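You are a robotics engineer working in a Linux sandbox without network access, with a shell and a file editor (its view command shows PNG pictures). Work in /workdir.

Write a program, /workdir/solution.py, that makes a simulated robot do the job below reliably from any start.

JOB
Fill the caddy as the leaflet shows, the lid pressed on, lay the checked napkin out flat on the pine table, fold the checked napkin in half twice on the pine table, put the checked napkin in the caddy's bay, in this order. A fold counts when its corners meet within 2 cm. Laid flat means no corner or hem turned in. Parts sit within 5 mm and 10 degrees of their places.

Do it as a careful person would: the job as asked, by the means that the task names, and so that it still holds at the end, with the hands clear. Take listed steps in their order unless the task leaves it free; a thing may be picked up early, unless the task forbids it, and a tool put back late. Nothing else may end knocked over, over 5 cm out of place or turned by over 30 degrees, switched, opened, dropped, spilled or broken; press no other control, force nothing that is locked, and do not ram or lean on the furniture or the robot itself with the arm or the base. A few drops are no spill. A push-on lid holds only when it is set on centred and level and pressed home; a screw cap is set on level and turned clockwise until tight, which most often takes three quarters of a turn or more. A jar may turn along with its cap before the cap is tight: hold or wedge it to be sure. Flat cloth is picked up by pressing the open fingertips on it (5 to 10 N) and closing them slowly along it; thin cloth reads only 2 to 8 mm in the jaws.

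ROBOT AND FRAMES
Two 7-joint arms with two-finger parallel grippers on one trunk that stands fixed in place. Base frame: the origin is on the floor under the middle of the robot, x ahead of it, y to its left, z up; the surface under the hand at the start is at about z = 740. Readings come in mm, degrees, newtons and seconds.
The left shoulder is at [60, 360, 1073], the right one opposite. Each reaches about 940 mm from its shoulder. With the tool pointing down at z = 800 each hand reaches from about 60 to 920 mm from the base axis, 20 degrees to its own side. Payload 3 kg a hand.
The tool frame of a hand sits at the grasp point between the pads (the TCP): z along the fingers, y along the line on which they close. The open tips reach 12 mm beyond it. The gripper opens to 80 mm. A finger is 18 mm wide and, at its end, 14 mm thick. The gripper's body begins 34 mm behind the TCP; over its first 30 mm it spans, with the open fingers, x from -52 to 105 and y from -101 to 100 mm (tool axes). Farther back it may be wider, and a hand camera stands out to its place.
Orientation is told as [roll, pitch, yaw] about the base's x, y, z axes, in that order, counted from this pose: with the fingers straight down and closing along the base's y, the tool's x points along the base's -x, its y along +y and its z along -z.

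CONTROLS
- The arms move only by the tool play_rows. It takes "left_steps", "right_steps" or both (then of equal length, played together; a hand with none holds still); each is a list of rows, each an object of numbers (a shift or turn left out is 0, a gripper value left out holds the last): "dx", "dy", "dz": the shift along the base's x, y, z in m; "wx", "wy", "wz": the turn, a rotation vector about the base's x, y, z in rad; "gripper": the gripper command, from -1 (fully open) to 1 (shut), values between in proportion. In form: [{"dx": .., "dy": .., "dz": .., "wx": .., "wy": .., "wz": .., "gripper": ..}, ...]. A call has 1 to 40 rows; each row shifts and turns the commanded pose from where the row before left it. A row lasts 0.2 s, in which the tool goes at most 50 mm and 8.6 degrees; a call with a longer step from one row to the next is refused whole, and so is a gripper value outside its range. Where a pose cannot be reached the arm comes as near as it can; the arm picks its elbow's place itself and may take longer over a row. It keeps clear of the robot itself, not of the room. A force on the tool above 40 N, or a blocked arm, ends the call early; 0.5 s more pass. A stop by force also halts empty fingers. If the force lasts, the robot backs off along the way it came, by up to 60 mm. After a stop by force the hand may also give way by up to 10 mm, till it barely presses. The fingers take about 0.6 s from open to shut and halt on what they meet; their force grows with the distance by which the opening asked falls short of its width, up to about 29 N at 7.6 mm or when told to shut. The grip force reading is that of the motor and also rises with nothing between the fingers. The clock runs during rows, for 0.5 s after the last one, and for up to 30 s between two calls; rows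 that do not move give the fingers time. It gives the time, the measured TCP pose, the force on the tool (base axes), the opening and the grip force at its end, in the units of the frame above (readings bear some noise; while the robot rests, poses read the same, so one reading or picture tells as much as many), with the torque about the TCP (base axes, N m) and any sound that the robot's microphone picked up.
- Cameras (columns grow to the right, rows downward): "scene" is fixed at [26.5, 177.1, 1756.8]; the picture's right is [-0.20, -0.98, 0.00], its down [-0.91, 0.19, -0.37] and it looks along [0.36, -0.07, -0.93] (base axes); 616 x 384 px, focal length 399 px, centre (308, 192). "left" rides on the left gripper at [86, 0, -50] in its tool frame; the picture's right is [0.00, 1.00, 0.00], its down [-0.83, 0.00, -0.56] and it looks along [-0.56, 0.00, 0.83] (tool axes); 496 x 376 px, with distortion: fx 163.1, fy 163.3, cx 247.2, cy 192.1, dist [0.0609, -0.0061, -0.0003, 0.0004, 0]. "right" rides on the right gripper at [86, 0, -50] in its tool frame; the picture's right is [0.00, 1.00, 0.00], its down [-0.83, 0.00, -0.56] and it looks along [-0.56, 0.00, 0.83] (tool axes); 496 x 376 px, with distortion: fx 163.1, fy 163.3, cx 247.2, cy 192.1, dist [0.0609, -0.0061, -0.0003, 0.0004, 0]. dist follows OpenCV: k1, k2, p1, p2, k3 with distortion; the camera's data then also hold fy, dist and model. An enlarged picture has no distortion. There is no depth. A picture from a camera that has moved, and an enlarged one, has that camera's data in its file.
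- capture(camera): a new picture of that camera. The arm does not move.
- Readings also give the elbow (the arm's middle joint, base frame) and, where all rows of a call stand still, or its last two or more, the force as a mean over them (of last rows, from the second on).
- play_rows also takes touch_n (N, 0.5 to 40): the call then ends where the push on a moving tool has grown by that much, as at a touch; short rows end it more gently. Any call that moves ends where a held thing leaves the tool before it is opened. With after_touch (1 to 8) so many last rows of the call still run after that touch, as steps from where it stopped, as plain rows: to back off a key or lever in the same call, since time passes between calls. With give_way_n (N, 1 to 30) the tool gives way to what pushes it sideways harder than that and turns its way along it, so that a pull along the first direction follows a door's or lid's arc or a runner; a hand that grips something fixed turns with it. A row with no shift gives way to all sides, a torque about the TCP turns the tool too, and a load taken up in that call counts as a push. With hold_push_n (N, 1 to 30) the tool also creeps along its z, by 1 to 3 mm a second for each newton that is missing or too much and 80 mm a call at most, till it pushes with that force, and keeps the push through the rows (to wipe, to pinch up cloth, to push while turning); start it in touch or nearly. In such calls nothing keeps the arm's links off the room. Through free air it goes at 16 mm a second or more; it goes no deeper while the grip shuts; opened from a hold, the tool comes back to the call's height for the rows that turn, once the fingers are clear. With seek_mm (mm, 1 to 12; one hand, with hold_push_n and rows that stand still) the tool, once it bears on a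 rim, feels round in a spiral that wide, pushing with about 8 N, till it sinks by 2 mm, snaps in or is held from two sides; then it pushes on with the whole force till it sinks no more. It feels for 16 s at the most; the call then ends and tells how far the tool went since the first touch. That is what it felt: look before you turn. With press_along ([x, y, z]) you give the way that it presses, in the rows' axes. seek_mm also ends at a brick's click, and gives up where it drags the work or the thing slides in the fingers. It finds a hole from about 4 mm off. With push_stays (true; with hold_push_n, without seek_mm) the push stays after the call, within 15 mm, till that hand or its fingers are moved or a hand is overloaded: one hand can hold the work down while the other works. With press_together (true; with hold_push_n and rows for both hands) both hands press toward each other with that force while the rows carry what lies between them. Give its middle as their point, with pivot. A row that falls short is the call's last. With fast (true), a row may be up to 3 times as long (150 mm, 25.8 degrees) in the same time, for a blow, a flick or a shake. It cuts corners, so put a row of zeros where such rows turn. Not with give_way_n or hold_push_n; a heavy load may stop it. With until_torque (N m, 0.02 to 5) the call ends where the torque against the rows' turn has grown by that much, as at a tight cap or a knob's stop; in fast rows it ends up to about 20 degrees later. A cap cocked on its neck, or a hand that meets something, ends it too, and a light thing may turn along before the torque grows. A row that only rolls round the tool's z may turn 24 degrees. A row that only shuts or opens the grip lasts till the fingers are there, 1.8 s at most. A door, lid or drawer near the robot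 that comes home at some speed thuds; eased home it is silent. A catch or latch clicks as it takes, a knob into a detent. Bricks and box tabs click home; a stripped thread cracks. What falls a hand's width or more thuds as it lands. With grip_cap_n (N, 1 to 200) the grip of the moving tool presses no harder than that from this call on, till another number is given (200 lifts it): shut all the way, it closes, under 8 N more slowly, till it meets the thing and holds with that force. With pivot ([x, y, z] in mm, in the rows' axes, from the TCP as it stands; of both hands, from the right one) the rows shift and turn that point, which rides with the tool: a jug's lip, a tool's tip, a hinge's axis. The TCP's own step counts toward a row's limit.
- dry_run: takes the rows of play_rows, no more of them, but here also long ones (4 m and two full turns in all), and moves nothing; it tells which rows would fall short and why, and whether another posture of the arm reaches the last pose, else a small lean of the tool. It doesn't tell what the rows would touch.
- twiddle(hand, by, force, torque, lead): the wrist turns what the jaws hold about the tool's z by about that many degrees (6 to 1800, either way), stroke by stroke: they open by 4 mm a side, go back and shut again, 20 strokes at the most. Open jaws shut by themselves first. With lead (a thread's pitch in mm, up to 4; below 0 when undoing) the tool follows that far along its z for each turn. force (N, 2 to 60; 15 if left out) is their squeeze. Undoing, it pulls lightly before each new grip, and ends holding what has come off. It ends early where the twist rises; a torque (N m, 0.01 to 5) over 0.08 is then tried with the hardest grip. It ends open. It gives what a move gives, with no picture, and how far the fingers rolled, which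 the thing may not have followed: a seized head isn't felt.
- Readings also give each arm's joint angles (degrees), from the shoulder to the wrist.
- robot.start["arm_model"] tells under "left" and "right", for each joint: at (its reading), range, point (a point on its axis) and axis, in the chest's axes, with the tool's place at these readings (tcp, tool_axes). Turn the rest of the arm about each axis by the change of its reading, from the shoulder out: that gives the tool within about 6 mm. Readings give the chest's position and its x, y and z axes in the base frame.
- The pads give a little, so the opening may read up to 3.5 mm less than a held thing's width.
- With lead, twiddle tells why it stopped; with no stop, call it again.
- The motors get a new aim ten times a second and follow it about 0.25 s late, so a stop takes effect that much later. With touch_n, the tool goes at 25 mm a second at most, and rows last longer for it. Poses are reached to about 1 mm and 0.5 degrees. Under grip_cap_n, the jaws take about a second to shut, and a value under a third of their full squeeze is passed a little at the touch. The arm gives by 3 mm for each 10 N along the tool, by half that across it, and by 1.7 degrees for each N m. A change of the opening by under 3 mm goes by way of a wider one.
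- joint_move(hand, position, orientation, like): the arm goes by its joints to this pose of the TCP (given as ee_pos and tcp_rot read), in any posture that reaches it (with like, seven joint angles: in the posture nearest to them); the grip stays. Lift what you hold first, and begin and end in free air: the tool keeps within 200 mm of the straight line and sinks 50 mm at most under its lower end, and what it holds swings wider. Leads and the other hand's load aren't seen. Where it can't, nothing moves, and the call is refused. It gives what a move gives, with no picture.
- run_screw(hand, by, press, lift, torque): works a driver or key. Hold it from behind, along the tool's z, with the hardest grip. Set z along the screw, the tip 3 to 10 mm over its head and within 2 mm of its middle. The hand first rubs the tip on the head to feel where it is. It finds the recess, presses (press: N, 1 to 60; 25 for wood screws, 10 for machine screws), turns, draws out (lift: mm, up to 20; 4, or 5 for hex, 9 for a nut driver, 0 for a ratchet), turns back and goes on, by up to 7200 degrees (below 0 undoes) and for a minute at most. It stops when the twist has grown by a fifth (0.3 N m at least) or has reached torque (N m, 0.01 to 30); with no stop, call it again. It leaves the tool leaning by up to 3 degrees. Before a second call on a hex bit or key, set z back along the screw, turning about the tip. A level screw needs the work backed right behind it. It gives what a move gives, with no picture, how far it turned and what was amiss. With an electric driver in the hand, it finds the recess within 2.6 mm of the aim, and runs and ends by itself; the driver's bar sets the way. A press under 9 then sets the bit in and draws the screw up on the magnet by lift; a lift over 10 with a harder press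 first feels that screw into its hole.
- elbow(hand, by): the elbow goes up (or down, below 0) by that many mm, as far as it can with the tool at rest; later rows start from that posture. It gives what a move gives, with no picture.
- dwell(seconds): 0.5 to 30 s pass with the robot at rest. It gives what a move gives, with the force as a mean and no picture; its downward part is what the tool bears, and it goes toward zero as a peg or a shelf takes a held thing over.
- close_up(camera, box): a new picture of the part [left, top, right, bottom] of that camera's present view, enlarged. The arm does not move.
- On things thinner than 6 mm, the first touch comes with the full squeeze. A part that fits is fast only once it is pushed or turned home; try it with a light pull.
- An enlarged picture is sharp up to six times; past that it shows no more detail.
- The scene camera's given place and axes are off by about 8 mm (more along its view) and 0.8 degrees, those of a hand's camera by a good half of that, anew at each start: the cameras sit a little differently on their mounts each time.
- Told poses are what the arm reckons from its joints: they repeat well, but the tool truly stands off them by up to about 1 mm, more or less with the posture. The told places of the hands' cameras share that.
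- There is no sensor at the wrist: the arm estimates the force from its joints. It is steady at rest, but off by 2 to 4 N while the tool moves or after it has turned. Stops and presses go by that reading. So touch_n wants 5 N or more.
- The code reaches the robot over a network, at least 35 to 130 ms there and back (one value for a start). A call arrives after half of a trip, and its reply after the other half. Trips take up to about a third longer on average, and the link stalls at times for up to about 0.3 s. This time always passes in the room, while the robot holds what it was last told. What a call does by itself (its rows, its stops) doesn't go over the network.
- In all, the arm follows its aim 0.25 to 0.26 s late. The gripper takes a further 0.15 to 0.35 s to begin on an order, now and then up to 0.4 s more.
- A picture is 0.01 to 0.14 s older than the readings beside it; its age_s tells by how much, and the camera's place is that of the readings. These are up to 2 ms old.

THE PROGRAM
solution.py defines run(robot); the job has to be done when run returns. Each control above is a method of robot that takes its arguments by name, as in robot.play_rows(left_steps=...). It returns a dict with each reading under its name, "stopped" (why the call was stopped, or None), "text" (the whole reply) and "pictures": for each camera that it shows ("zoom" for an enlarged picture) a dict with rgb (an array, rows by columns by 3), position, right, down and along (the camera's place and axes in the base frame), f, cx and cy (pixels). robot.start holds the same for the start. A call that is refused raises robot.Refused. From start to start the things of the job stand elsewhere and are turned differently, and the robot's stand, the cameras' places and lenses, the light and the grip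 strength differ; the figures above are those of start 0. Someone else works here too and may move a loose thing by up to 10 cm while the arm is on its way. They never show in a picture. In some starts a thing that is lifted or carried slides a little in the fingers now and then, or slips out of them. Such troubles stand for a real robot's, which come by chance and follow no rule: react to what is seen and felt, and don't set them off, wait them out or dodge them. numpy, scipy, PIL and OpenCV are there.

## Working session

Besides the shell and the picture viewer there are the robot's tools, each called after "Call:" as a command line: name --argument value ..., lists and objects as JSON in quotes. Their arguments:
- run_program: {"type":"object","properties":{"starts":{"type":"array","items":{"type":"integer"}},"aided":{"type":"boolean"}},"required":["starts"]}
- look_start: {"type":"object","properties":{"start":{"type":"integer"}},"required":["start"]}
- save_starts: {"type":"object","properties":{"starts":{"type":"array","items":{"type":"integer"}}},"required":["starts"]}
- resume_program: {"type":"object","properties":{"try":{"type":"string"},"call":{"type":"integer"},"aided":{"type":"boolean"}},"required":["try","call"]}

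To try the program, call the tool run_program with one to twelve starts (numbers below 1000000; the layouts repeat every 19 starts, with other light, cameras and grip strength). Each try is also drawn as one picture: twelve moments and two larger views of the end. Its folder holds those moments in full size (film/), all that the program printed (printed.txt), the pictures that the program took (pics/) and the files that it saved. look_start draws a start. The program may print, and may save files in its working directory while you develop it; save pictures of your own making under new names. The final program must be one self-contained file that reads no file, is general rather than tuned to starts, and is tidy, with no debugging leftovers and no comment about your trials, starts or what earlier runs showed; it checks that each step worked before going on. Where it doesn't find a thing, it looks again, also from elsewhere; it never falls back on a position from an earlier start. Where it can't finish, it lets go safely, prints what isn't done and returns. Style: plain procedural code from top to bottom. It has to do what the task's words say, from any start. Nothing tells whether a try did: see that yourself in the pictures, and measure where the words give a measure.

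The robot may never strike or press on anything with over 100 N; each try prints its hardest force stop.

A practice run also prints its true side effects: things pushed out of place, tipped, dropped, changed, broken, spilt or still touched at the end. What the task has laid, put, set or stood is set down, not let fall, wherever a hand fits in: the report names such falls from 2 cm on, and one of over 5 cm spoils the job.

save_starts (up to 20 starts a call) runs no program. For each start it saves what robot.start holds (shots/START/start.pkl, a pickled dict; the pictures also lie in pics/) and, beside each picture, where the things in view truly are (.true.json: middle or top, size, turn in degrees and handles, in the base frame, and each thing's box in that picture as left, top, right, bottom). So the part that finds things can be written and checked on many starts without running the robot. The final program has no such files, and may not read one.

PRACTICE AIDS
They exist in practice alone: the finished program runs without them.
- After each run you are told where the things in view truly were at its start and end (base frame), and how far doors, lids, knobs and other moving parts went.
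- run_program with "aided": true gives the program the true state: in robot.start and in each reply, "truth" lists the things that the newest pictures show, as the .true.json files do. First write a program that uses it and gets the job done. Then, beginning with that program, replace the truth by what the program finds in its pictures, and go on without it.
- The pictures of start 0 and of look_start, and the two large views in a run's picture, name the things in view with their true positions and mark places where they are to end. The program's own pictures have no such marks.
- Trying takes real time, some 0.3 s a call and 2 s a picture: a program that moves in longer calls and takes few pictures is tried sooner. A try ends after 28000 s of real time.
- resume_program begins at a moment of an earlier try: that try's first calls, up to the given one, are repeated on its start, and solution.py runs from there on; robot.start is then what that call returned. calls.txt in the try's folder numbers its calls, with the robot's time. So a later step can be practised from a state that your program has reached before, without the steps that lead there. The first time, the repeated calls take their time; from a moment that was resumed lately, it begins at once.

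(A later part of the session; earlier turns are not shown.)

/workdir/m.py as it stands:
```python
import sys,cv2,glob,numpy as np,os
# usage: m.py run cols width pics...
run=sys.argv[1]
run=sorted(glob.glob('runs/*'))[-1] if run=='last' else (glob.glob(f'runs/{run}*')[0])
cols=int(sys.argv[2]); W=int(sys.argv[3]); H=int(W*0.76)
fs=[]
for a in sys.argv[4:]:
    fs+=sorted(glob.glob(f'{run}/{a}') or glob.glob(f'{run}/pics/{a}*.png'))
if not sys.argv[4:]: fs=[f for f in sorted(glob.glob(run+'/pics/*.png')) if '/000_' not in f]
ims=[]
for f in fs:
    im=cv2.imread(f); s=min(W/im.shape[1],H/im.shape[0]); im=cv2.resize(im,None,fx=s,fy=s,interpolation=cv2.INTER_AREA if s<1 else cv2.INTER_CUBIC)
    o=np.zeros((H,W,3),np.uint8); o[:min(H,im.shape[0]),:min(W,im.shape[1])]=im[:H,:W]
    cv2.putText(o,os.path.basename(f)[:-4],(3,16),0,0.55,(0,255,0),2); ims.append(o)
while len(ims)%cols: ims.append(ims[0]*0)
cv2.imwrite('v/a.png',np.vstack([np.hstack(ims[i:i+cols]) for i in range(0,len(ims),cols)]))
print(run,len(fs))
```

Call:
run_program --starts '[1,6,8,16,15,10]' --aided true

```text
start 1: the program ran to its end; ended at 37 s after 20 calls; force stops 0; side effects: none; picture: runs/005_start1/film.png
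truly, at the start (base frame, mm): supper caddy middle [545.0, -141.0, 755.0], turned -90.0 degrees; chili shaker middle [321.0, 58.0, 772.0], turned 103.0 degrees; salt shaker middle [382.0, -105.0, 784.0], turned 91.0 degrees; pepper shaker middle [314.0, -112.0, 772.0], turned -141.0 degrees; butter pot middle [313.0, -287.0, 766.0], turned 71.0 degrees; butter pot lid middle [403.0, -339.0, 753.0], turned -16.0 degrees; checked napkin middle [534.0, 210.0, 755.0], its own corners [[571.0, 241.0, 741.0], [617.0, 161.0, 756.0], [542.0, 89.0, 741.0], [450.0, 322.0, 741.0]], 33% lying open; pine table top [695.0, 150.0, 740.0], turned 90.0 degrees; caddy's bay top [545.0, -105.0, 746.0], turned 90.0 degrees; shaker board middle [369.0, -111.0, 746.0], turned -92.0 degrees; caddy leaflet middle [917.0, 127.0, 873.0], turned -91.0 degrees
truly, at the end (base frame, mm): supper caddy middle [545.0, -141.0, 755.0], turned -90.0 degrees; chili shaker middle [321.0, 58.0, 772.0], turned 103.0 degrees; salt shaker middle [382.0, -105.0, 784.0], turned 91.0 degrees; pepper shaker middle [314.0, -112.0, 772.0], turned -141.0 degrees; butter pot middle [313.0, -287.0, 766.0], turned 71.0 degrees; butter pot lid middle [403.0, -339.0, 753.0], turned -16.0 degrees; checked napkin middle [487.0, 210.0, 744.0], its own corners [[584.0, 367.0, 751.0], [593.0, 53.0, 741.0], [344.0, 55.0, 745.0], [341.0, 370.0, 741.0]], 81% lying open; pine table top [695.0, 150.0, 740.0], turned 90.0 degrees; caddy's bay top [545.0, -105.0, 746.0], turned 90.0 degrees; shaker board middle [369.0, -111.0, 746.0], turned -92.0 degrees; caddy leaflet middle [917.0, 127.0, 873.0], turned -91.0 degrees
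 741], [617, 161, 756], [552, 91, 745], [466, 322, 748]] 0.28 789.0
up t 17.9 [472.0, 293.0, 850.9] [-0.2, -0.1, -53.1] F [-0.6, 0.0, -1.9] gap 1.9 26.3 None | [[571, 240, 741], [620, 162, 754], [546, 88, 841], [463, 323, 845]] 0.26 865.0
up t 17.9 [539.9, 125.0, 850.0] [0.4, -0.5, 94.0] F [-0.1, -1.2, -1.3] gap 2.1 37.8 None | [[571, 240, 741], [620, 162, 754], [546, 88, 841], [463, 323, 845]] 0.26 865.0
up t 20.5 [605.6, 335.0, 1099.7] [0.0, -0.1, -45.2] F [-1.0, -0.1, -0.8] gap 1.9 26.0 None | [[616, 355, 841], [682, 63, 858], [579, 59, 1092], [593, 364, 1093]] 0.21 1115.0
up t 20.5 [605.1, 85.4, 1100.6] [0.1, 0.0, 45.1] F [-0.7, -0.5, -0.6] gap 1.9 37.9 None | [[616, 355, 841], [682, 63, 858], [579, 59, 1092], [593, 364, 1093]] 0.21 1115.0
stretch t 21.6 [605.2, 340.7, 1099.7] [0.0, -0.3, -45.2] F [-0.9, -4.9, -1.6] gap 1.9 25.2 None | [[603, 354, 841], [672, 59, 856], [576, 56, 1093], [588, 367, 1090]] 0.19 1115.0
stretch t 21.6 [604.8, 79.6, 1100.4] [0.1, -0.1, 45.1] F [0.6, 2.0, -0.8] gap 2.1 37.7 None | [[603, 354, 841], [672, 59, 856], [576, 56, 1093], [588, 367, 1090]] 0.19 1115.0
stretch t 22.4 [605.5, 344.6, 1100.0] [-0.2, -0.4, -45.2] F [-0.3, -10.9, -1.1] gap 1.9 25.9 None | [[593, 353, 841], [662, 58, 854], [573, 55, 1094], [587, 370, 1089]] 0.19 1115.0
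stretch t 22.4 [603.1, 75.5, 1100.8] [0.4, -0.3, 45.2] F [1.6, 10.3, -0.5] gap 2.1 38.2 None | [[593, 353, 841], [662, 58, 854], [573, 55, 1094], [587, 370, 1089]] 0.19 1115.0
stretch t 23.3 [605.0, 347.4, 1100.0] [-0.4, -0.7, -45.2] F [0.3, -20.8, -1.2] gap 2.2 26.8 None | [[592, 355, 837], [661, 57, 855], [571, 53, 1093], [584, 371, 1089]] 0.18 1116.0
stretch t 23.3 [601.5, 72.9, 1101.5] [0.6, -0.5, 45.3] F [0.9, 18.4, 1.0] gap 2.1 37.8 None | [[592, 355, 837], [661, 57, 855], [571, 53, 1093], [584, 371, 1089]] 0.18 1116.0
laid t 28.6 [370.9, 350.2, 761.7] [-0.2, -0.8, -45.4] F [1.9, -21.0, -1.3] gap 2.2 27.1 None | [[584, 367, 750], [594, 52, 741], [350, 51, 750], [349, 373, 750]] 0.76 777.0
laid t 28.6 [373.9, 73.3, 762.9] [0.5, -0.8, 45.3] F [1.2, 21.0, 3.0] gap 2.1 38.6 None | [[584, 367, 750], [594, 52, 741], [350, 51, 750], [349, 373, 750]] 0.76 777.0
rel t 32.6 [370.5, 355.9, 860.1] [-0.1, -0.1, -45.3] F [-0.8, 1.0, -2.2] gap 39.8 0.0 None | [[584, 367, 751], [593, 53, 741], [344, 55, 745], [341, 370, 741]] 0.81 768.0
end t 36.5 [570.8, 210.1, 988.4] [0.4, 25.3, 0.6] F [-1.6, 2.2, -2.7] gap 79.8 0.0 None | [[584, 367, 751], [593, 53, 741], [344, 55, 745], [341, 370, 741]] 0.81 768.0

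start 6: the program ran to its end; ended at 37 s after 20 calls; force stops 0; side effects: none; picture: runs/005_start6/film.png
truly, at the start (base frame, mm): supper caddy middle [548.0, -150.0, 755.0], turned -93.0 degrees; chili shaker middle [305.0, 29.0, 772.0], turned -173.0 degrees; salt shaker middle [362.0, -202.0, 784.0], turned -150.0 degrees; pepper shaker middle [432.0, -343.0, 772.0], turned 155.0 degrees; butter pot middle [365.0, -359.0, 761.0], turned -88.0 degrees; butter pot lid middle [345.0, -131.0, 765.0], turned -79.0 degrees; checked napkin middle [552.0, 226.0, 757.0], its own corners [[584.0, 255.0, 741.0], [640.0, 205.0, 759.0], [558.0, 131.0, 741.0], [460.0, 323.0, 744.0]], 32% lying open; pine table top [695.0, 150.0, 740.0], turned 90.0 degrees; caddy's bay top [549.0, -114.0, 746.0], turned 87.0 degrees; shaker board middle [353.0, -150.0, 746.0], turned -92.0 degrees; caddy leaflet middle [899.0, 111.0, 873.0], turned -108.0 degrees
truly, at the end (base frame, mm): supper caddy middle [548.0, -150.0, 755.0], turned -93.0 degrees; chili shaker middle [305.0, 29.0, 772.0], turned -173.0 degrees; salt shaker middle [362.0, -202.0, 784.0], turned -150.0 degrees; pepper shaker middle [432.0, -343.0, 772.0], turned 155.0 degrees; butter pot middle [365.0, -359.0, 761.0], turned -88.0 degrees; butter pot lid middle [345.0, -131.0, 765.0], turned -79.0 degrees; checked napkin middle [452.0, 182.0, 745.0], its own corners [[635.0, 292.0, 750.0], [554.0, 41.0, 741.0], [312.0, 45.0, 741.0], [333.0, 358.0, 752.0]], 75% lying open; pine table top [695.0, 150.0, 740.0], turned 90.0 degrees; caddy's bay top [549.0, -114.0, 746.0], turned 87.0 degrees; shaker board middle [353.0, -150.0, 746.0], turned -92.0 degrees; caddy leaflet middle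 [899.0, 111.0, 873.0], turned -108.0 degrees
e | [[584, 255, 741], [628, 209, 780], [570, 100, 741], [477, 320, 758]] 0.29 795.0
up t 18.9 [484.3, 296.7, 852.6] [-0.2, 0.2, -46.8] F [0.9, 1.8, 0.3] gap 1.8 39.4 None | [[585, 255, 741], [654, 206, 751], [573, 108, 814], [472, 320, 857]] 0.26 864.0
up t 18.9 [554.7, 166.7, 850.6] [0.1, -0.3, 93.3] F [0.0, 0.6, 0.6] gap 2.9 40.9 None | [[585, 255, 741], [654, 206, 751], [573, 108, 814], [472, 320, 857]] 0.26 864.0
up t 21.4 [606.1, 334.8, 1099.0] [-0.2, -0.1, -44.9] F [-0.1, 1.1, -0.1] gap 1.8 39.5 None | [[629, 289, 811], [625, 38, 928], [562, 50, 1056], [589, 357, 1102]] 0.22 1113.0
up t 21.4 [604.6, 85.0, 1099.8] [-0.1, 0.3, 45.3] F [2.4, -0.5, 1.0] gap 2.9 40.3 None | [[629, 289, 811], [625, 38, 928], [562, 50, 1056], [589, 357, 1102]] 0.22 1113.0
stretch t 22.3 [605.9, 341.5, 1099.2] [-0.1, -0.2, -44.9] F [0.5, -1.0, -1.2] gap 1.8 39.3 None | [[616, 285, 813], [628, 32, 928], [559, 52, 1058], [589, 364, 1102]] 0.19 1112.0
stretch t 22.3 [605.3, 78.6, 1099.4] [-0.1, 0.3, 45.3] F [1.3, 1.2, 1.0] gap 2.9 40.8 None | [[616, 285, 813], [628, 32, 928], [559, 52, 1058], [589, 364, 1102]] 0.19 1112.0
stretch t 23.2 [605.6, 346.1, 1099.8] [0.0, -0.4, -45.0] F [2.5, -6.5, -0.9] gap 1.8 38.5 None | [[618, 283, 815], [631, 31, 927], [554, 57, 1060], [587, 368, 1102]] 0.19 1113.0
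stretch t 23.2 [604.0, 74.1, 1099.6] [0.0, 0.1, 45.3] F [0.7, 6.5, 0.8] gap 2.9 41.2 None | [[618, 283, 815], [631, 31, 927], [554, 57, 1060], [587, 368, 1102]] 0.19 1113.0
stretch t 24.0 [605.9, 349.1, 1099.5] [-0.1, -0.6, -45.1] F [0.7, -14.2, -0.4] gap 1.8 38.5 None | [[613, 279, 816], [626, 24, 929], [552, 61, 1061], [586, 370, 1102]] 0.18 1113.0
stretch t 24.0 [602.1, 70.3, 1100.0] [0.3, -0.1, 45.4] F [1.2, 15.1, 0.3] gap 2.9 40.7 None | [[613, 279, 816], [626, 24, 929], [552, 61, 1061], [586, 370, 1102]] 0.18 1113.0
laid t 29.2 [369.6, 351.8, 760.3] [0.0, -0.7, -45.1] F [2.9, -14.5, 0.7] gap 1.8 39.3 None | [[635, 292, 750], [556, 42, 741], [315, 66, 741], [352, 374, 762]] 0.71 776.0
laid t 29.2 [372.8, 71.5, 763.0] [0.3, -0.5, 45.3] F [1.1, 16.9, 1.4] gap 2.9 41.1 None | [[635, 292, 750], [556, 42, 741], [315, 66, 741], [352, 374, 762]] 0.71 776.0
rel t 33.2 [369.9, 356.5, 860.7] [0.1, -0.1, -45.1] F [1.4, 2.4, -0.5] gap 39.6 0.0 None | [[635, 292, 750], [554, 41, 741], [312, 45, 741], [333, 358, 752]] 0.75 776.0
end t 37.1 [571.7, 210.8, 987.6] [0.3, 25.1, 0.3] F [-0.7, 0.6, -1.0] gap 79.6 0.0 None | [[635, 292, 750], [554, 41, 741], [312, 45, 741], [333, 358, 752]] 0.75 776.0

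start 8: the program ran to its end; ended at 35 s after 20 calls; force stops 0; side effects: none; picture: runs/005_start8/film.png
truly, at the start (base frame, mm): supper caddy middle [545.0, -91.0, 755.0], turned -90.0 degrees; chili shaker middle [323.0, 92.0, 772.0], turned 6.0 degrees; salt shaker middle [316.0, -39.0, 772.0], turned -146.0 degrees; pepper shaker middle [397.0, -79.0, 784.0], turned 127.0 degrees; butter pot middle [403.0, -287.0, 761.0], turned 41.0 degrees; butter pot lid middle [394.0, -216.0, 765.0], turned -94.0 degrees; checked napkin middle [556.0, 272.0, 756.0], its own corners [[591.0, 307.0, 741.0], [641.0, 222.0, 767.0], [581.0, 155.0, 741.0], [453.0, 373.0, 741.0]], 35% lying open; pine table top [695.0, 200.0, 740.0], turned 90.0 degrees; caddy's bay top [545.0, -55.0, 746.0], turned 90.0 degrees; shaker board middle [370.0, -85.0, 746.0], turned -90.0 degrees; caddy leaflet middle [904.0, 130.0, 873.0], turned -93.0 degrees
truly, at the end (base frame, mm): supper caddy middle [545.0, -91.0, 755.0], turned -90.0 degrees; chili shaker middle [323.0, 92.0, 772.0], turned 6.0 degrees; salt shaker middle [316.0, -39.0, 772.0], turned -146.0 degrees; pepper shaker middle [397.0, -79.0, 784.0], turned 127.0 degrees; butter pot middle [403.0, -287.0, 761.0], turned 41.0 degrees; butter pot lid middle [394.0, -216.0, 765.0], turned -94.0 degrees; checked napkin middle [685.0, 203.0, 754.0], its own corners [[687.0, 338.0, 750.0], [711.0, 87.0, 741.0], [598.0, 69.0, 741.0], [643.0, 365.0, 741.0]], 30% lying open; pine table top [695.0, 200.0, 740.0], turned 90.0 degrees; caddy's bay top [545.0, -55.0, 746.0], turned 90.0 degrees; shaker board middle [370.0, -85.0, 746.0], turned -90.0 degrees; caddy leaflet middle [904.0, 130.0, 873.0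], turned -93.0 degrees
643, 226, 773], [593, 150, 745], [469, 376, 749]] 0.3 789.0
up t 18.9 [478.5, 347.3, 851.0] [-0.3, -0.3, -44.3] F [1.1, -0.9, 1.1] gap 2.0 24.2 None | [[592, 310, 741], [651, 228, 759], [584, 147, 830], [468, 376, 847]] 0.29 864.0
up t 18.9 [573.6, 191.3, 849.1] [0.1, -0.1, 102.5] F [-1.4, -1.3, 1.0] gap 2.0 17.0 None | [[592, 310, 741], [651, 228, 759], [584, 147, 830], [468, 376, 847]] 0.29 864.0
up t 21.5 [606.1, 386.1, 1099.8] [0.0, 0.2, -44.8] F [0.4, -1.9, 0.6] gap 2.0 24.2 None | [[622, 396, 835], [646, 85, 875], [568, 111, 1079], [591, 414, 1092]] 0.2 1115.0
up t 21.5 [604.3, 135.1, 1099.4] [-0.1, 0.0, 45.0] F [-1.9, 0.4, 1.3] gap 2.2 16.8 None | [[622, 396, 835], [646, 85, 875], [568, 111, 1079], [591, 414, 1092]] 0.2 1115.0
stretch t 22.7 [605.8, 392.5, 1099.8] [0.1, 0.1, -44.9] F [1.2, -3.2, 0.1] gap 2.0 24.6 None | [[587, 387, 838], [629, 83, 874], [567, 110, 1079], [590, 420, 1092]] 0.18 1116.0
stretch t 22.7 [604.4, 128.5, 1099.9] [-0.1, -0.1, 45.1] F [-1.7, 1.5, 1.7] gap 2.2 16.6 None | [[587, 387, 838], [629, 83, 874], [567, 110, 1079], [590, 420, 1092]] 0.18 1116.0
stretch t 23.5 [606.1, 398.2, 1100.0] [0.0, 0.1, -44.9] F [1.1, -6.7, -0.8] gap 2.0 24.7 None | [[592, 391, 836], [625, 81, 875], [572, 114, 1076], [589, 424, 1091]] 0.18 1116.0
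stretch t 23.5 [604.6, 122.8, 1099.9] [0.0, -0.2, 45.2] F [-2.0, 4.3, 0.1] gap 2.2 17.0 None | [[592, 391, 836], [625, 81, 875], [572, 114, 1076], [589, 424, 1091]] 0.18 1116.0
stretch t 24.3 [606.0, 401.8, 1099.6] [-0.2, -0.1, -45.0] F [1.6, -12.9, -0.4] gap 2.0 24.7 None | [[592, 391, 837], [612, 81, 875], [579, 113, 1068], [587, 426, 1089]] 0.16 1115.0
stretch t 24.3 [603.2, 118.5, 1100.5] [0.3, -0.1, 45.2] F [-1.5, 10.4, 1.6] gap 2.2 17.3 None | [[592, 391, 837], [612, 81, 875], [579, 113, 1068], [587, 426, 1089]] 0.16 1115.0
laid t 25.9 [694.6, 401.2, 1070.7] [-0.2, -0.1, -45.0] F [-0.5, -11.5, 1.9] gap 2.0 24.3 None | [[695, 389, 807], [710, 79, 850], [649, 113, 1044], [677, 426, 1060]] 0.17 1091.0
laid t 25.9 [672.1, 117.6, 1076.7] [0.3, -0.2, 45.1] F [-1.5, 7.9, 1.1] gap 2.2 17.2 None | [[695, 389, 807], [710, 79, 850], [649, 113, 1044], [677, 426, 1060]] 0.17 1091.0
rel t 29.1 [694.5, 406.4, 1095.2] [0.2, -0.1, -45.1] F [0.2, -2.1, 0.0] gap 39.8 0.1 None | [[687, 338, 750], [711, 87, 741], [598, 69, 741], [643, 365, 741]] 0.3 782.0
end t 34.6 [572.2, 260.4, 988.2] [0.1, 25.0, 0.3] F [0.5, 0.0, -0.5] gap 79.9 0.1 None | [[687, 338, 750], [711, 87, 741], [598, 69, 741], [643, 365, 741]] 0.3 782.0

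start 16: the program ran to its end; ended at 35 s after 20 calls; force stops 0; side effects: none; picture: runs/005_start16/film.png
truly, at the start (base frame, mm): supper caddy middle [545.0, -191.0, 755.0], turned -90.0 degrees; chili shaker middle [306.0, -211.0, 772.0], turned 152.0 degrees; salt shaker middle [320.0, 28.0, 772.0], turned -42.0 degrees; pepper shaker middle [382.0, 26.0, 772.0], turned 122.0 degrees; butter pot middle [386.0, -259.0, 773.0], turned 13.0 degrees; butter pot lid middle [372.0, -355.0, 765.0], turned -41.0 degrees; checked napkin middle [554.0, 180.0, 757.0], its own corners [[591.0, 217.0, 741.0], [641.0, 147.0, 762.0], [576.0, 68.0, 741.0], [459.0, 285.0, 741.0]], 32% lying open; pine table top [695.0, 100.0, 740.0], turned 90.0 degrees; caddy's bay top [545.0, -155.0, 746.0], turned 90.0 degrees; shaker board middle [362.0, -197.0, 746.0], turned -89.0 degrees; caddy leaflet middle [897.0, 65.0, 873.0], turned -86.0 degrees
truly, at the end (base frame, mm): supper caddy middle [545.0, -191.0, 755.0], turned -90.0 degrees; chili shaker middle [306.0, -211.0, 772.0], turned 152.0 degrees; salt shaker middle [314.0, 30.0, 772.0], turned -45.0 degrees; pepper shaker middle [342.0, 14.0, 772.0], turned 135.0 degrees; butter pot middle [386.0, -259.0, 773.0], turned 13.0 degrees; butter pot lid middle [372.0, -355.0, 765.0], turned -41.0 degrees; checked napkin middle [471.0, 139.0, 744.0], its own corners [[626.0, 264.0, 741.0], [575.0, -43.0, 741.0], [357.0, -2.0, 742.0], [347.0, 311.0, 759.0]], 79% lying open; pine table top [695.0, 100.0, 740.0], turned 90.0 degrees; caddy's bay top [545.0, -155.0, 746.0], turned 90.0 degrees; shaker board middle [362.0, -197.0, 746.0], turned -89.0 degrees; caddy leaflet middle [897.0, 65.0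, 873.0], turned -86.0 degrees
 19.5 None | [[591, 217, 741], [642, 150, 760], [581, 59, 743], [476, 265, 765]] 0.27 796.0
up t 17.7 [482.3, 258.8, 850.8] [-0.3, 0.4, -47.6] F [0.6, 4.2, 1.6] gap 2.2 18.6 None | [[592, 216, 741], [643, 150, 758], [577, 58, 842], [476, 266, 862]] 0.25 862.0
up t 17.7 [567.8, 103.5, 853.0] [0.2, 0.0, 101.2] F [-0.1, -0.2, 4.6] gap 2.5 19.2 None | [[592, 216, 741], [643, 150, 758], [577, 58, 842], [476, 266, 862]] 0.25 862.0
up t 20.3 [605.6, 284.9, 1100.2] [0.5, -0.2, -45.1] F [0.4, 5.9, 1.3] gap 2.2 17.5 None | [[616, 251, 834], [664, 1, 893], [582, -1, 1084], [599, 291, 1111]] 0.21 1111.0
up t 20.3 [604.9, 35.6, 1101.0] [-0.1, -0.3, 45.2] F [0.0, 0.9, 2.1] gap 2.5 19.6 None | [[616, 251, 834], [664, 1, 893], [582, -1, 1084], [599, 291, 1111]] 0.21 1111.0
stretch t 21.1 [605.5, 289.2, 1100.2] [0.4, -0.3, -45.1] F [2.0, 0.8, 2.0] gap 2.2 18.1 None | [[624, 259, 834], [662, -11, 895], [576, -4, 1085], [599, 296, 1112]] 0.2 1112.0
stretch t 21.1 [604.1, 30.7, 1101.1] [0.0, -0.4, 45.2] F [-0.2, 3.7, 3.2] gap 2.5 19.3 None | [[624, 259, 834], [662, -11, 895], [576, -4, 1085], [599, 296, 1112]] 0.2 1112.0
stretch t 21.9 [605.5, 293.2, 1100.3] [0.3, -0.5, -45.2] F [0.8, -7.0, 0.7] gap 2.2 18.3 None | [[629, 260, 835], [657, -19, 894], [569, 5, 1078], [599, 300, 1112]] 0.19 1112.0
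stretch t 21.9 [603.6, 26.0, 1101.0] [0.2, -0.4, 45.0] F [0.3, 10.4, 2.8] gap 2.5 19.3 None | [[629, 260, 835], [657, -19, 894], [569, 5, 1078], [599, 300, 1112]] 0.19 1112.0
stretch t 22.6 [605.5, 296.6, 1100.6] [0.0, -0.7, -45.3] F [0.8, -14.9, 0.9] gap 2.2 17.8 None | [[632, 262, 838], [650, -17, 892], [567, 7, 1077], [598, 304, 1112]] 0.2 1112.0
stretch t 22.6 [602.2, 23.5, 1101.4] [0.5, -0.6, 45.2] F [1.0, 19.9, 2.4] gap 2.5 19.1 None | [[632, 262, 838], [650, -17, 892], [567, 7, 1077], [598, 304, 1112]] 0.2 1112.0
laid t 27.8 [371.4, 299.2, 760.8] [0.3, -0.8, -45.4] F [2.4, -18.0, 1.8] gap 2.2 18.0 None | [[626, 264, 741], [579, -41, 741], [354, 2, 741], [364, 306, 772]] 0.76 774.0
laid t 27.8 [375.7, 24.7, 768.6] [0.9, -1.1, 45.2] F [3.8, 22.0, 16.8] gap 2.6 19.3 None | [[626, 264, 741], [579, -41, 741], [354, 2, 741], [364, 306, 772]] 0.76 774.0
rel t 31.6 [370.6, 305.0, 860.4] [0.1, -0.3, -45.0] F [0.3, 5.5, 0.2] gap 40.2 0.0 None | [[626, 264, 741], [575, -43, 741], [357, -2, 742], [347, 311, 759]] 0.79 769.0
end t 35.3 [571.0, 160.2, 989.0] [0.2, 24.9, -0.2] F [-1.4, 1.1, 1.0] gap 80.0 0.0 None | [[626, 264, 741], [575, -43, 741], [357, -2, 742], [347, 311, 759]] 0.79 769.0

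start 15: the program ran to its end; ended at 35 s after 20 calls; force stops 1, the hardest at 40 N; side effects: none; picture: runs/005_start15/film.png
truly, at the start (base frame, mm): supper caddy middle [595.0, -71.0, 755.0], turned 178.0 degrees; chili shaker middle [335.0, -74.0, 784.0], turned 99.0 degrees; salt shaker middle [389.0, -326.0, 772.0], turned -140.0 degrees; pepper shaker middle [323.0, -349.0, 772.0], turned -43.0 degrees; butter pot middle [373.0, 68.0, 761.0], turned 71.0 degrees; butter pot lid middle [525.0, -266.0, 753.0], turned -44.0 degrees; checked napkin middle [488.0, 237.0, 755.0], its own corners [[529.0, 264.0, 741.0], [577.0, 213.0, 757.0], [498.0, 108.0, 741.0], [393.0, 334.0, 741.0]], 34% lying open; pine table top [695.0, 150.0, 740.0], turned 90.0 degrees; caddy's bay top [631.0, -72.0, 746.0], turned -2.0 degrees; shaker board middle [370.0, -135.0, 746.0], turned -90.0 degrees; caddy leaflet middle [910.0, 131.0, 873.0], turned -80.0 degrees
truly, at the end (base frame, mm): supper caddy middle [595.0, -71.0, 755.0], turned 178.0 degrees; chili shaker middle [335.0, -74.0, 784.0], turned 99.0 degrees; salt shaker middle [389.0, -326.0, 772.0], turned -140.0 degrees; pepper shaker middle [323.0, -349.0, 772.0], turned -43.0 degrees; butter pot middle [324.0, 69.0, 761.0], turned 94.0 degrees; butter pot lid middle [525.0, -266.0, 753.0], turned -44.0 degrees; checked napkin middle [540.0, 96.0, 755.0], its own corners [[605.0, 145.0, 741.0], [591.0, 4.0, 755.0], [338.0, 51.0, 747.0], [589.0, 41.0, 751.0]], 29% lying open; pine table top [695.0, 150.0, 740.0], turned 90.0 degrees; caddy's bay top [631.0, -72.0, 746.0], turned -2.0 degrees; shaker board middle [370.0, -135.0, 746.0], turned -90.0 degrees; caddy leaflet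 middle [910.0, 131.0, 873.0], turned -80.0 degrees
4, 6.5] gap 2.1 25.4 None | [[529, 264, 741], [577, 213, 757], [508, 119, 763], [390, 336, 741]] 0.32 789.0
up t 15.9 [419.2, 308.8, 853.0] [0.0, -0.3, -45.9] F [0.1, -0.3, -0.6] gap 42.2 0.0 None | [[529, 263, 741], [563, 220, 759], [503, 114, 856], [382, 323, 741]] 0.29 862.0
up t 15.9 [495.8, 143.4, 847.0] [0.0, 0.0, 94.6] F [2.0, -2.4, -2.5] gap 2.1 25.2 None | [[529, 263, 741], [563, 220, 759], [503, 114, 856], [382, 323, 741]] 0.29 862.0
up t 18.8 [605.0, 335.6, 1100.3] [-0.3, 0.1, -44.9] F [1.3, -1.1, -1.5] gap 42.2 0.0 None | [[569, 149, 741], [617, 19, 877], [590, 60, 1110], [578, 41, 815]] 0.1 1115.0
up t 18.8 [604.9, 85.1, 1100.4] [-0.1, 0.2, 44.9] F [0.4, -0.8, -2.0] gap 2.1 24.9 None | [[569, 149, 741], [617, 19, 877], [590, 60, 1110], [578, 41, 815]] 0.1 1115.0
stretch t 19.7 [604.5, 342.4, 1100.1] [-0.2, 0.0, -45.0] F [-0.2, 0.1, -1.3] gap 42.2 0.1 None | [[585, 175, 741], [627, 10, 877], [589, 54, 1109], [584, 34, 813]] 0.1 1115.0
stretch t 19.7 [604.8, 79.0, 1099.9] [-0.1, 0.2, 44.9] F [0.9, -0.1, -1.0] gap 2.1 25.1 None | [[585, 175, 741], [627, 10, 877], [589, 54, 1109], [584, 34, 813]] 0.1 1115.0
stretch t 20.5 [605.4, 349.2, 1100.4] [-0.2, 0.0, -44.9] F [0.4, -0.9, -0.7] gap 42.2 0.0 None | [[571, 170, 741], [617, 10, 874], [590, 47, 1109], [577, 34, 812]] 0.1 1115.0
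stretch t 20.5 [604.9, 71.9, 1100.2] [-0.1, 0.2, 45.0] F [0.7, -0.8, -1.7] gap 2.1 24.6 None | [[571, 170, 741], [617, 10, 874], [590, 47, 1109], [577, 34, 812]] 0.1 1115.0
stretch t 21.3 [605.1, 356.1, 1100.9] [-0.2, 0.0, -44.9] F [1.0, -0.4, -0.3] gap 42.2 0.0 None | [[572, 173, 744], [608, 8, 873], [590, 39, 1110], [571, 36, 812]] 0.11 1115.0
stretch t 21.3 [604.7, 64.4, 1100.7] [-0.1, 0.2, 45.0] F [1.5, -1.1, -2.7] gap 2.1 25.4 None | [[572, 173, 744], [608, 8, 873], [590, 39, 1110], [571, 36, 812]] 0.11 1115.0
laid t 26.6 [370.5, 356.0, 760.6] [-0.1, 0.0, -44.9] F [0.2, -0.8, 0.5] gap 42.2 0.0 None | [[605, 145, 741], [593, 3, 758], [365, 42, 784], [590, 41, 751]] 0.28 790.0
laid t 26.6 [378.1, 67.2, 775.1] [0.8, -0.5, 44.7] F [15.5, -1.1, 30.1] gap 2.1 24.8 None | [[605, 145, 741], [593, 3, 758], [365, 42, 784], [590, 41, 751]] 0.28 790.0
rel t 30.2 [369.8, 356.1, 860.1] [-0.2, 0.0, -44.9] F [0.3, 0.0, -2.1] gap 40.1 0.0 None | [[605, 145, 741], [591, 4, 755], [338, 51, 747], [589, 41, 751]] 0.29 783.0
end t 35.0 [572.1, 210.4, 988.0] [0.0, 25.0, -0.1] F [-1.4, -0.9, 0.4] gap 80.0 0.0 None | [[605, 145, 741], [591, 4, 755], [338, 51, 747], [589, 41, 751]] 0.29 783.0

start 10: the program ran to its end; ended at 41 s after 20 calls; force stops 1, the hardest at 41 N; side effects: none; picture: runs/005_start10/film.png
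truly, at the start (base frame, mm): supper caddy middle [543.0, -201.0, 755.0], turned -88.0 degrees; chili shaker middle [422.0, 23.0, 772.0], turned -87.0 degrees; salt shaker middle [366.0, 25.0, 756.0], turned -178.0 degrees; pepper shaker middle [311.0, -310.0, 772.0], turned -152.0 degrees; butter pot middle [369.0, -399.0, 761.0], turned 124.0 degrees; butter pot lid middle [340.0, -207.0, 765.0], turned -13.0 degrees; checked napkin middle [534.0, 144.0, 756.0], its own corners [[560.0, 173.0, 740.0], [602.0, 145.0, 759.0], [515.0, 40.0, 741.0], [441.0, 237.0, 741.0]], 33% lying open; pine table top [695.0, 100.0, 740.0], turned 90.0 degrees; caddy's bay top [542.0, -165.0, 746.0], turned 92.0 degrees; shaker board middle [370.0, -185.0, 746.0], turned -90.0 degrees; caddy leaflet middle [866.0, 28.0, 873.0], turned -110.0 degrees
truly, at the end (base frame, mm): supper caddy middle [543.0, -201.0, 755.0], turned -88.0 degrees; chili shaker middle [368.0, 1.0, 772.0], turned -70.0 degrees; salt shaker middle [304.0, 26.0, 756.0], turned 0.0 degrees; pepper shaker middle [311.0, -310.0, 772.0], turned -152.0 degrees; butter pot middle [369.0, -399.0, 761.0], turned 124.0 degrees; butter pot lid middle [340.0, -207.0, 765.0], turned -13.0 degrees; checked napkin middle [470.0, 135.0, 744.0], its own corners [[648.0, 246.0, 741.0], [607.0, 92.0, 742.0], [338.0, 1.0, 749.0], [344.0, 304.0, 752.0]], 72% lying open; pine table top [695.0, 100.0, 740.0], turned 90.0 degrees; caddy's bay top [542.0, -165.0, 746.0], turned 92.0 degrees; shaker board middle [370.0, -185.0, 746.0], turned -90.0 degrees; caddy leaflet middle [866.0, 28.0, 873.0], turned -110.0 degrees
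7.3, -0.7] gap 2.0 25.4 None | [[622, 211, 818], [677, 94, 887], [563, 3, 1054], [589, 301, 1102]] 0.18 1109.0
up t 25.3 [604.6, 39.2, 1101.9] [0.3, -0.2, 45.1] F [1.4, 12.1, -2.3] gap 2.0 25.9 None | [[622, 211, 818], [677, 94, 887], [563, 3, 1054], [589, 301, 1102]] 0.18 1109.0
stretch t 26.2 [605.4, 283.7, 1100.1] [-0.3, -0.4, -45.3] F [1.7, -16.8, 0.2] gap 2.0 25.6 None | [[614, 209, 818], [667, 90, 886], [551, 9, 1059], [589, 303, 1102]] 0.18 1110.0
stretch t 26.2 [602.6, 37.0, 1102.9] [0.5, -0.5, 45.2] F [1.2, 21.0, -2.2] gap 2.0 25.6 None | [[614, 209, 818], [667, 90, 886], [551, 9, 1059], [589, 303, 1102]] 0.18 1110.0
stretch t 26.9 [604.3, 285.6, 1100.6] [-0.6, -0.7, -45.5] F [1.5, -27.0, 0.8] gap 2.0 26.0 None | [[605, 206, 819], [666, 89, 887], [549, 13, 1062], [588, 305, 1102]] 0.17 1110.0
stretch t 26.9 [601.6, 34.6, 1103.6] [0.8, -0.9, 45.4] F [1.3, 31.7, -2.2] gap 2.2 26.1 None | [[605, 206, 819], [666, 89, 887], [549, 13, 1062], [588, 305, 1102]] 0.17 1110.0
stopped: stopped in row 1 (right hand): the force on the tool passed its limit at 41 N (the readings are from after the stop); the commanded pose is now the measured one
stretch t 27.9 [604.0, 282.4, 1101.7] [-1.1, -1.1, -45.8] F [1.4, -8.7, 1.3] gap 2.0 25.3 stopped in row 1 (right hand): the force on the tool passed its limit at 41 N (the readings are from after the stop); the commanded pose is now the measured one | [[606, 210, 819], [671, 95, 890], [544, 7, 1068], [589, 302, 1103]] 0.18 1111.0
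stretch t 27.9 [598.6, 38.3, 1105.4] [1.4, -1.5, 45.6] F [-1.2, 13.8, -3.5] gap 2.0 26.0 stopped in row 1 (right hand): the force on the tool passed its limit at 41 N (the readings are from after the stop); the commanded pose is now the measured one | [[606, 210, 819], [671, 95, 890], [544, 7, 1068], [589, 302, 1103]] 0.18 1111.0
laid t 33.3 [372.0, 283.1, 760.1] [-0.9, -1.2, -45.8] F [3.3, -10.4, 1.4] gap 2.0 25.6 None | [[646, 246, 741], [606, 83, 763], [346, 21, 808], [357, 303, 761]] 0.67 808.0
laid t 33.3 [376.3, 38.9, 768.7] [0.9, -1.7, 45.7] F [4.8, 14.1, 13.4] gap 2.0 26.3 None | [[646, 246, 741], [606, 83, 763], [346, 21, 808], [357, 303, 761]] 0.67 808.0
rel t 37.2 [370.4, 287.6, 860.0] [-0.8, -0.8, -45.8] F [2.5, 4.5, -1.0] gap 40.0 0.1 None | [[648, 246, 741], [607, 92, 742], [338, 1, 749], [344, 304, 752]] 0.72 774.0
end t 41.0 [571.6, 159.2, 988.3] [0.1, 25.0, 0.1] F [2.9, 1.2, -1.8] gap 80.0 0.0 None | [[648, 246, 741], [607, 92, 742], [338, 1, 749], [344, 304, 752]] 0.72 774.0
```

```bash
cd /workdir; ls -l --time-style=full-iso runs | tail -6
```

```text
drwxr-xr-x 4 agent agent 4096 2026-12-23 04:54:27.829546236 +0000 005_start1
drwxr-xr-x 4 agent agent 4096 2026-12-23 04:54:47.369547060 +0000 005_start10
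drwxr-xr-x 4 agent agent 4096 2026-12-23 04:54:21.205545957 +0000 005_start15
drwxr-xr-x 4 agent agent 4096 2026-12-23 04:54:21.133545954 +0000 005_start16
drwxr-xr-x 4 agent agent 4096 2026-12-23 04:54:31.125546375 +0000 005_start6
drwxr-xr-x 4 agent agent 4096 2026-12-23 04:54:09.741545473 +0000 005_start8
```

```bash
cd /workdir; cat > mm.py <<'E'
import sys,cv2,glob,numpy as np,os
# usage: mm.py runprefix cols width idx...   (idx: python index into the list of pics, or a glob)
runs=sorted(glob.glob(f'runs/{sys.argv[1]}*'),key=lambda r:(r.split('_')[0],int(r.split('start')[1].split('_')[0])))
cols=int(sys.argv[2]); W=int(sys.argv[3]); H=int(W*float(os.environ.get('A',0.76)))
ims=[]
for run in runs:
  al=[f for f in sorted(glob.glob(run+'/pics/*.png')) if '/000_' not in f]
  fs=[]
  for a in sys.argv[4:]:
    try: fs.append(al[int(a)])
    except ValueError: fs+=sorted(glob.glob(f'{run}/{a}'))
    except IndexError: pass
  for f in fs:
    im=cv2.imread(f); s=min(W/im.shape[1],H/im.shape[0]); im=cv2.resize(im,None,fx=s,fy=s,interpolation=cv2.INTER_AREA if s<1 else cv2.INTER_CUBIC)
    o=np.zeros((H,W,3),np.uint8); o[:min(H,im.shape[0]),:min(W,im.shape[1])]=im[:H,:W]
    cv2.putText(o,run.split('start')[1]+':'+os.path.basename(f)[:-4],(3,16),0,0.55,(0,255,0),2); ims.append(o)
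while len(ims)%cols: ims.append(ims[0]*0)
cv2.imwrite(os.environ.get('O','v/a.png'),np.vstack([np.hstack(ims[i:i+cols]) for i in range(0,len(ims),cols)]))
E
python3 mm.py 005 4 420 0 -1
```

```text
(no output)
```

View /workdir/v/a.png

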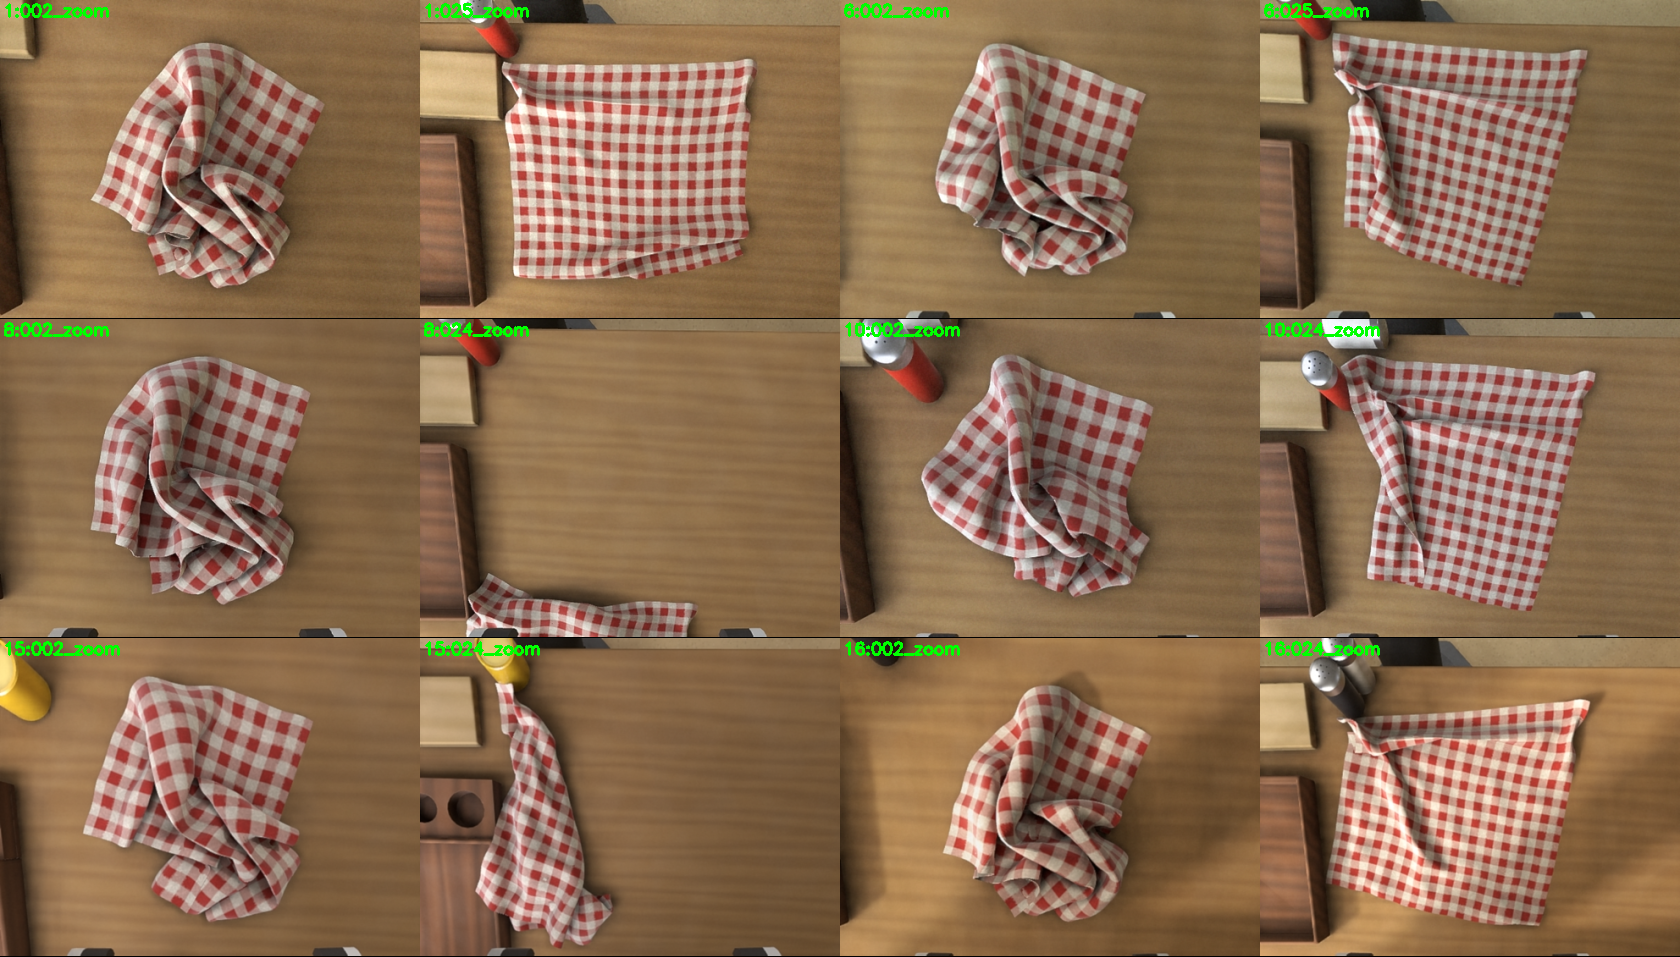

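```bash
cd /workdir; ls runs/005_start1/pics/*.png; python3 m.py 005_start1/ 2 800 025 '0*left' '0*scene' >/dev/null; python3 - <<'E'
import cv2,glob,numpy as np
fs=['runs/005_start1/pics/025_zoom.png','runs/005_start16/pics/024_zoom.png']+sorted(glob.glob('runs/005_start1/pics/*left.png'))[1:3]
L=[cv2.resize(cv2.imread(f),(820,620),interpolation=cv2.INTER_CUBIC) for f in fs]
cv2.imwrite('v/a.png',np.vstack([np.hstack(L[:2]),np.hstack(L[2:])]))
E
head -8 runs/005_start15/printed.txt
```

```text
runs/005_start1/pics/000_left.png
runs/005_start1/pics/000_right.png
runs/005_start1/pics/000_scene.png
runs/005_start1/pics/002_zoom.png
runs/005_start1/pics/012_left.png
runs/005_start1/pics/013_scene.png
runs/005_start1/pics/017_left.png
runs/005_start1/pics/025_zoom.png
-45.59680945122918 94.43266846868987
shut t 8.1 [419.2, 308.5, 753.7] [-0.4, -0.1, -45.9] F [0.5, -0.8, 3.8] gap 39.9 0.1 stopped in row 5 (left hand): the force on the tool passed its limit at 40 N (the readings are from after the stop); the commanded pose is now the measured one | [[529, 264, 741], [577, 213, 757], [498, 108, 741], [391, 336, 741]] 0.34 790.0
shut t 14.0 [496.5, 145.5, 752.8] [0.0, -0.1, 94.6] F [1.5, -2.4, 6.5] gap 2.1 25.4 None | [[529, 264, 741], [577, 213, 757], [508, 119, 763], [390, 336, 741]] 0.32 789.0
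up t 15.9 [419.2, 308.8, 853.0] [0.0, -0.3, -45.9] F [0.1, -0.3, -0.6] gap 42.2 0.0 None | [[529, 263, 741], [563, 220, 759], [503, 114, 856], [382, 323, 741]] 0.29 862.0
up t 15.9 [495.8, 143.4, 847.0] [0.0, 0.0, 94.6] F [2.0, -2.4, -2.5] gap 2.1 25.2 None | [[529, 263, 741], [563, 220, 759], [503, 114, 856], [382, 323, 741]] 0.29 862.0
up t 18.8 [605.0, 335.6, 1100.3] [-0.3, 0.1, -44.9] F [1.3, -1.1, -1.5] gap 42.2 0.0 None | [[569, 149, 741], [617, 19, 877], [590, 60, 1110], [578, 41, 815]] 0.1 1115.0
up t 18.8 [604.9, 85.1, 1100.4] [-0.1, 0.2, 44.9] F [0.4, -0.8, -2.0] gap 2.1 24.9 None | [[569, 149, 741], [617, 19, 877], [590, 60, 1110], [578, 41, 815]] 0.1 1115.0
stretch t 19.7 [604.5, 342.4, 1100.1] [-0.2, 0.0, -45.0] F [-0.2, 0.1, -1.3] gap 42.2 0.1 None | [[585, 175, 741], [627, 10, 877], [589, 54, 1109], [584, 34, 813]] 0.1 1115.0Traceback (most recent call last):
  File "/workdir/m.py", line 16, in <module>
    cv2.imwrite('v/a.png',np.vstack([np.hstack(ims[i:i+cols]) for i in range(0,len(ims),cols)]))
                          ~~~~~~~~~^^^^^^^^^^^^^^^^^^^^^^^^^^^^^^^^^^^^^^^^^^^^^^^^^^^^^^^^^^^^
    return _nx.concatenate(arrs, 0, dtype=dtype, casting=casting)
           ~~~~~~~~~~~~~~~^^^^^^^^^^^^^^^^^^^^^^^^^^^^^^^^^^^^^^^
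ValueError: need at least one array to concatenate
```

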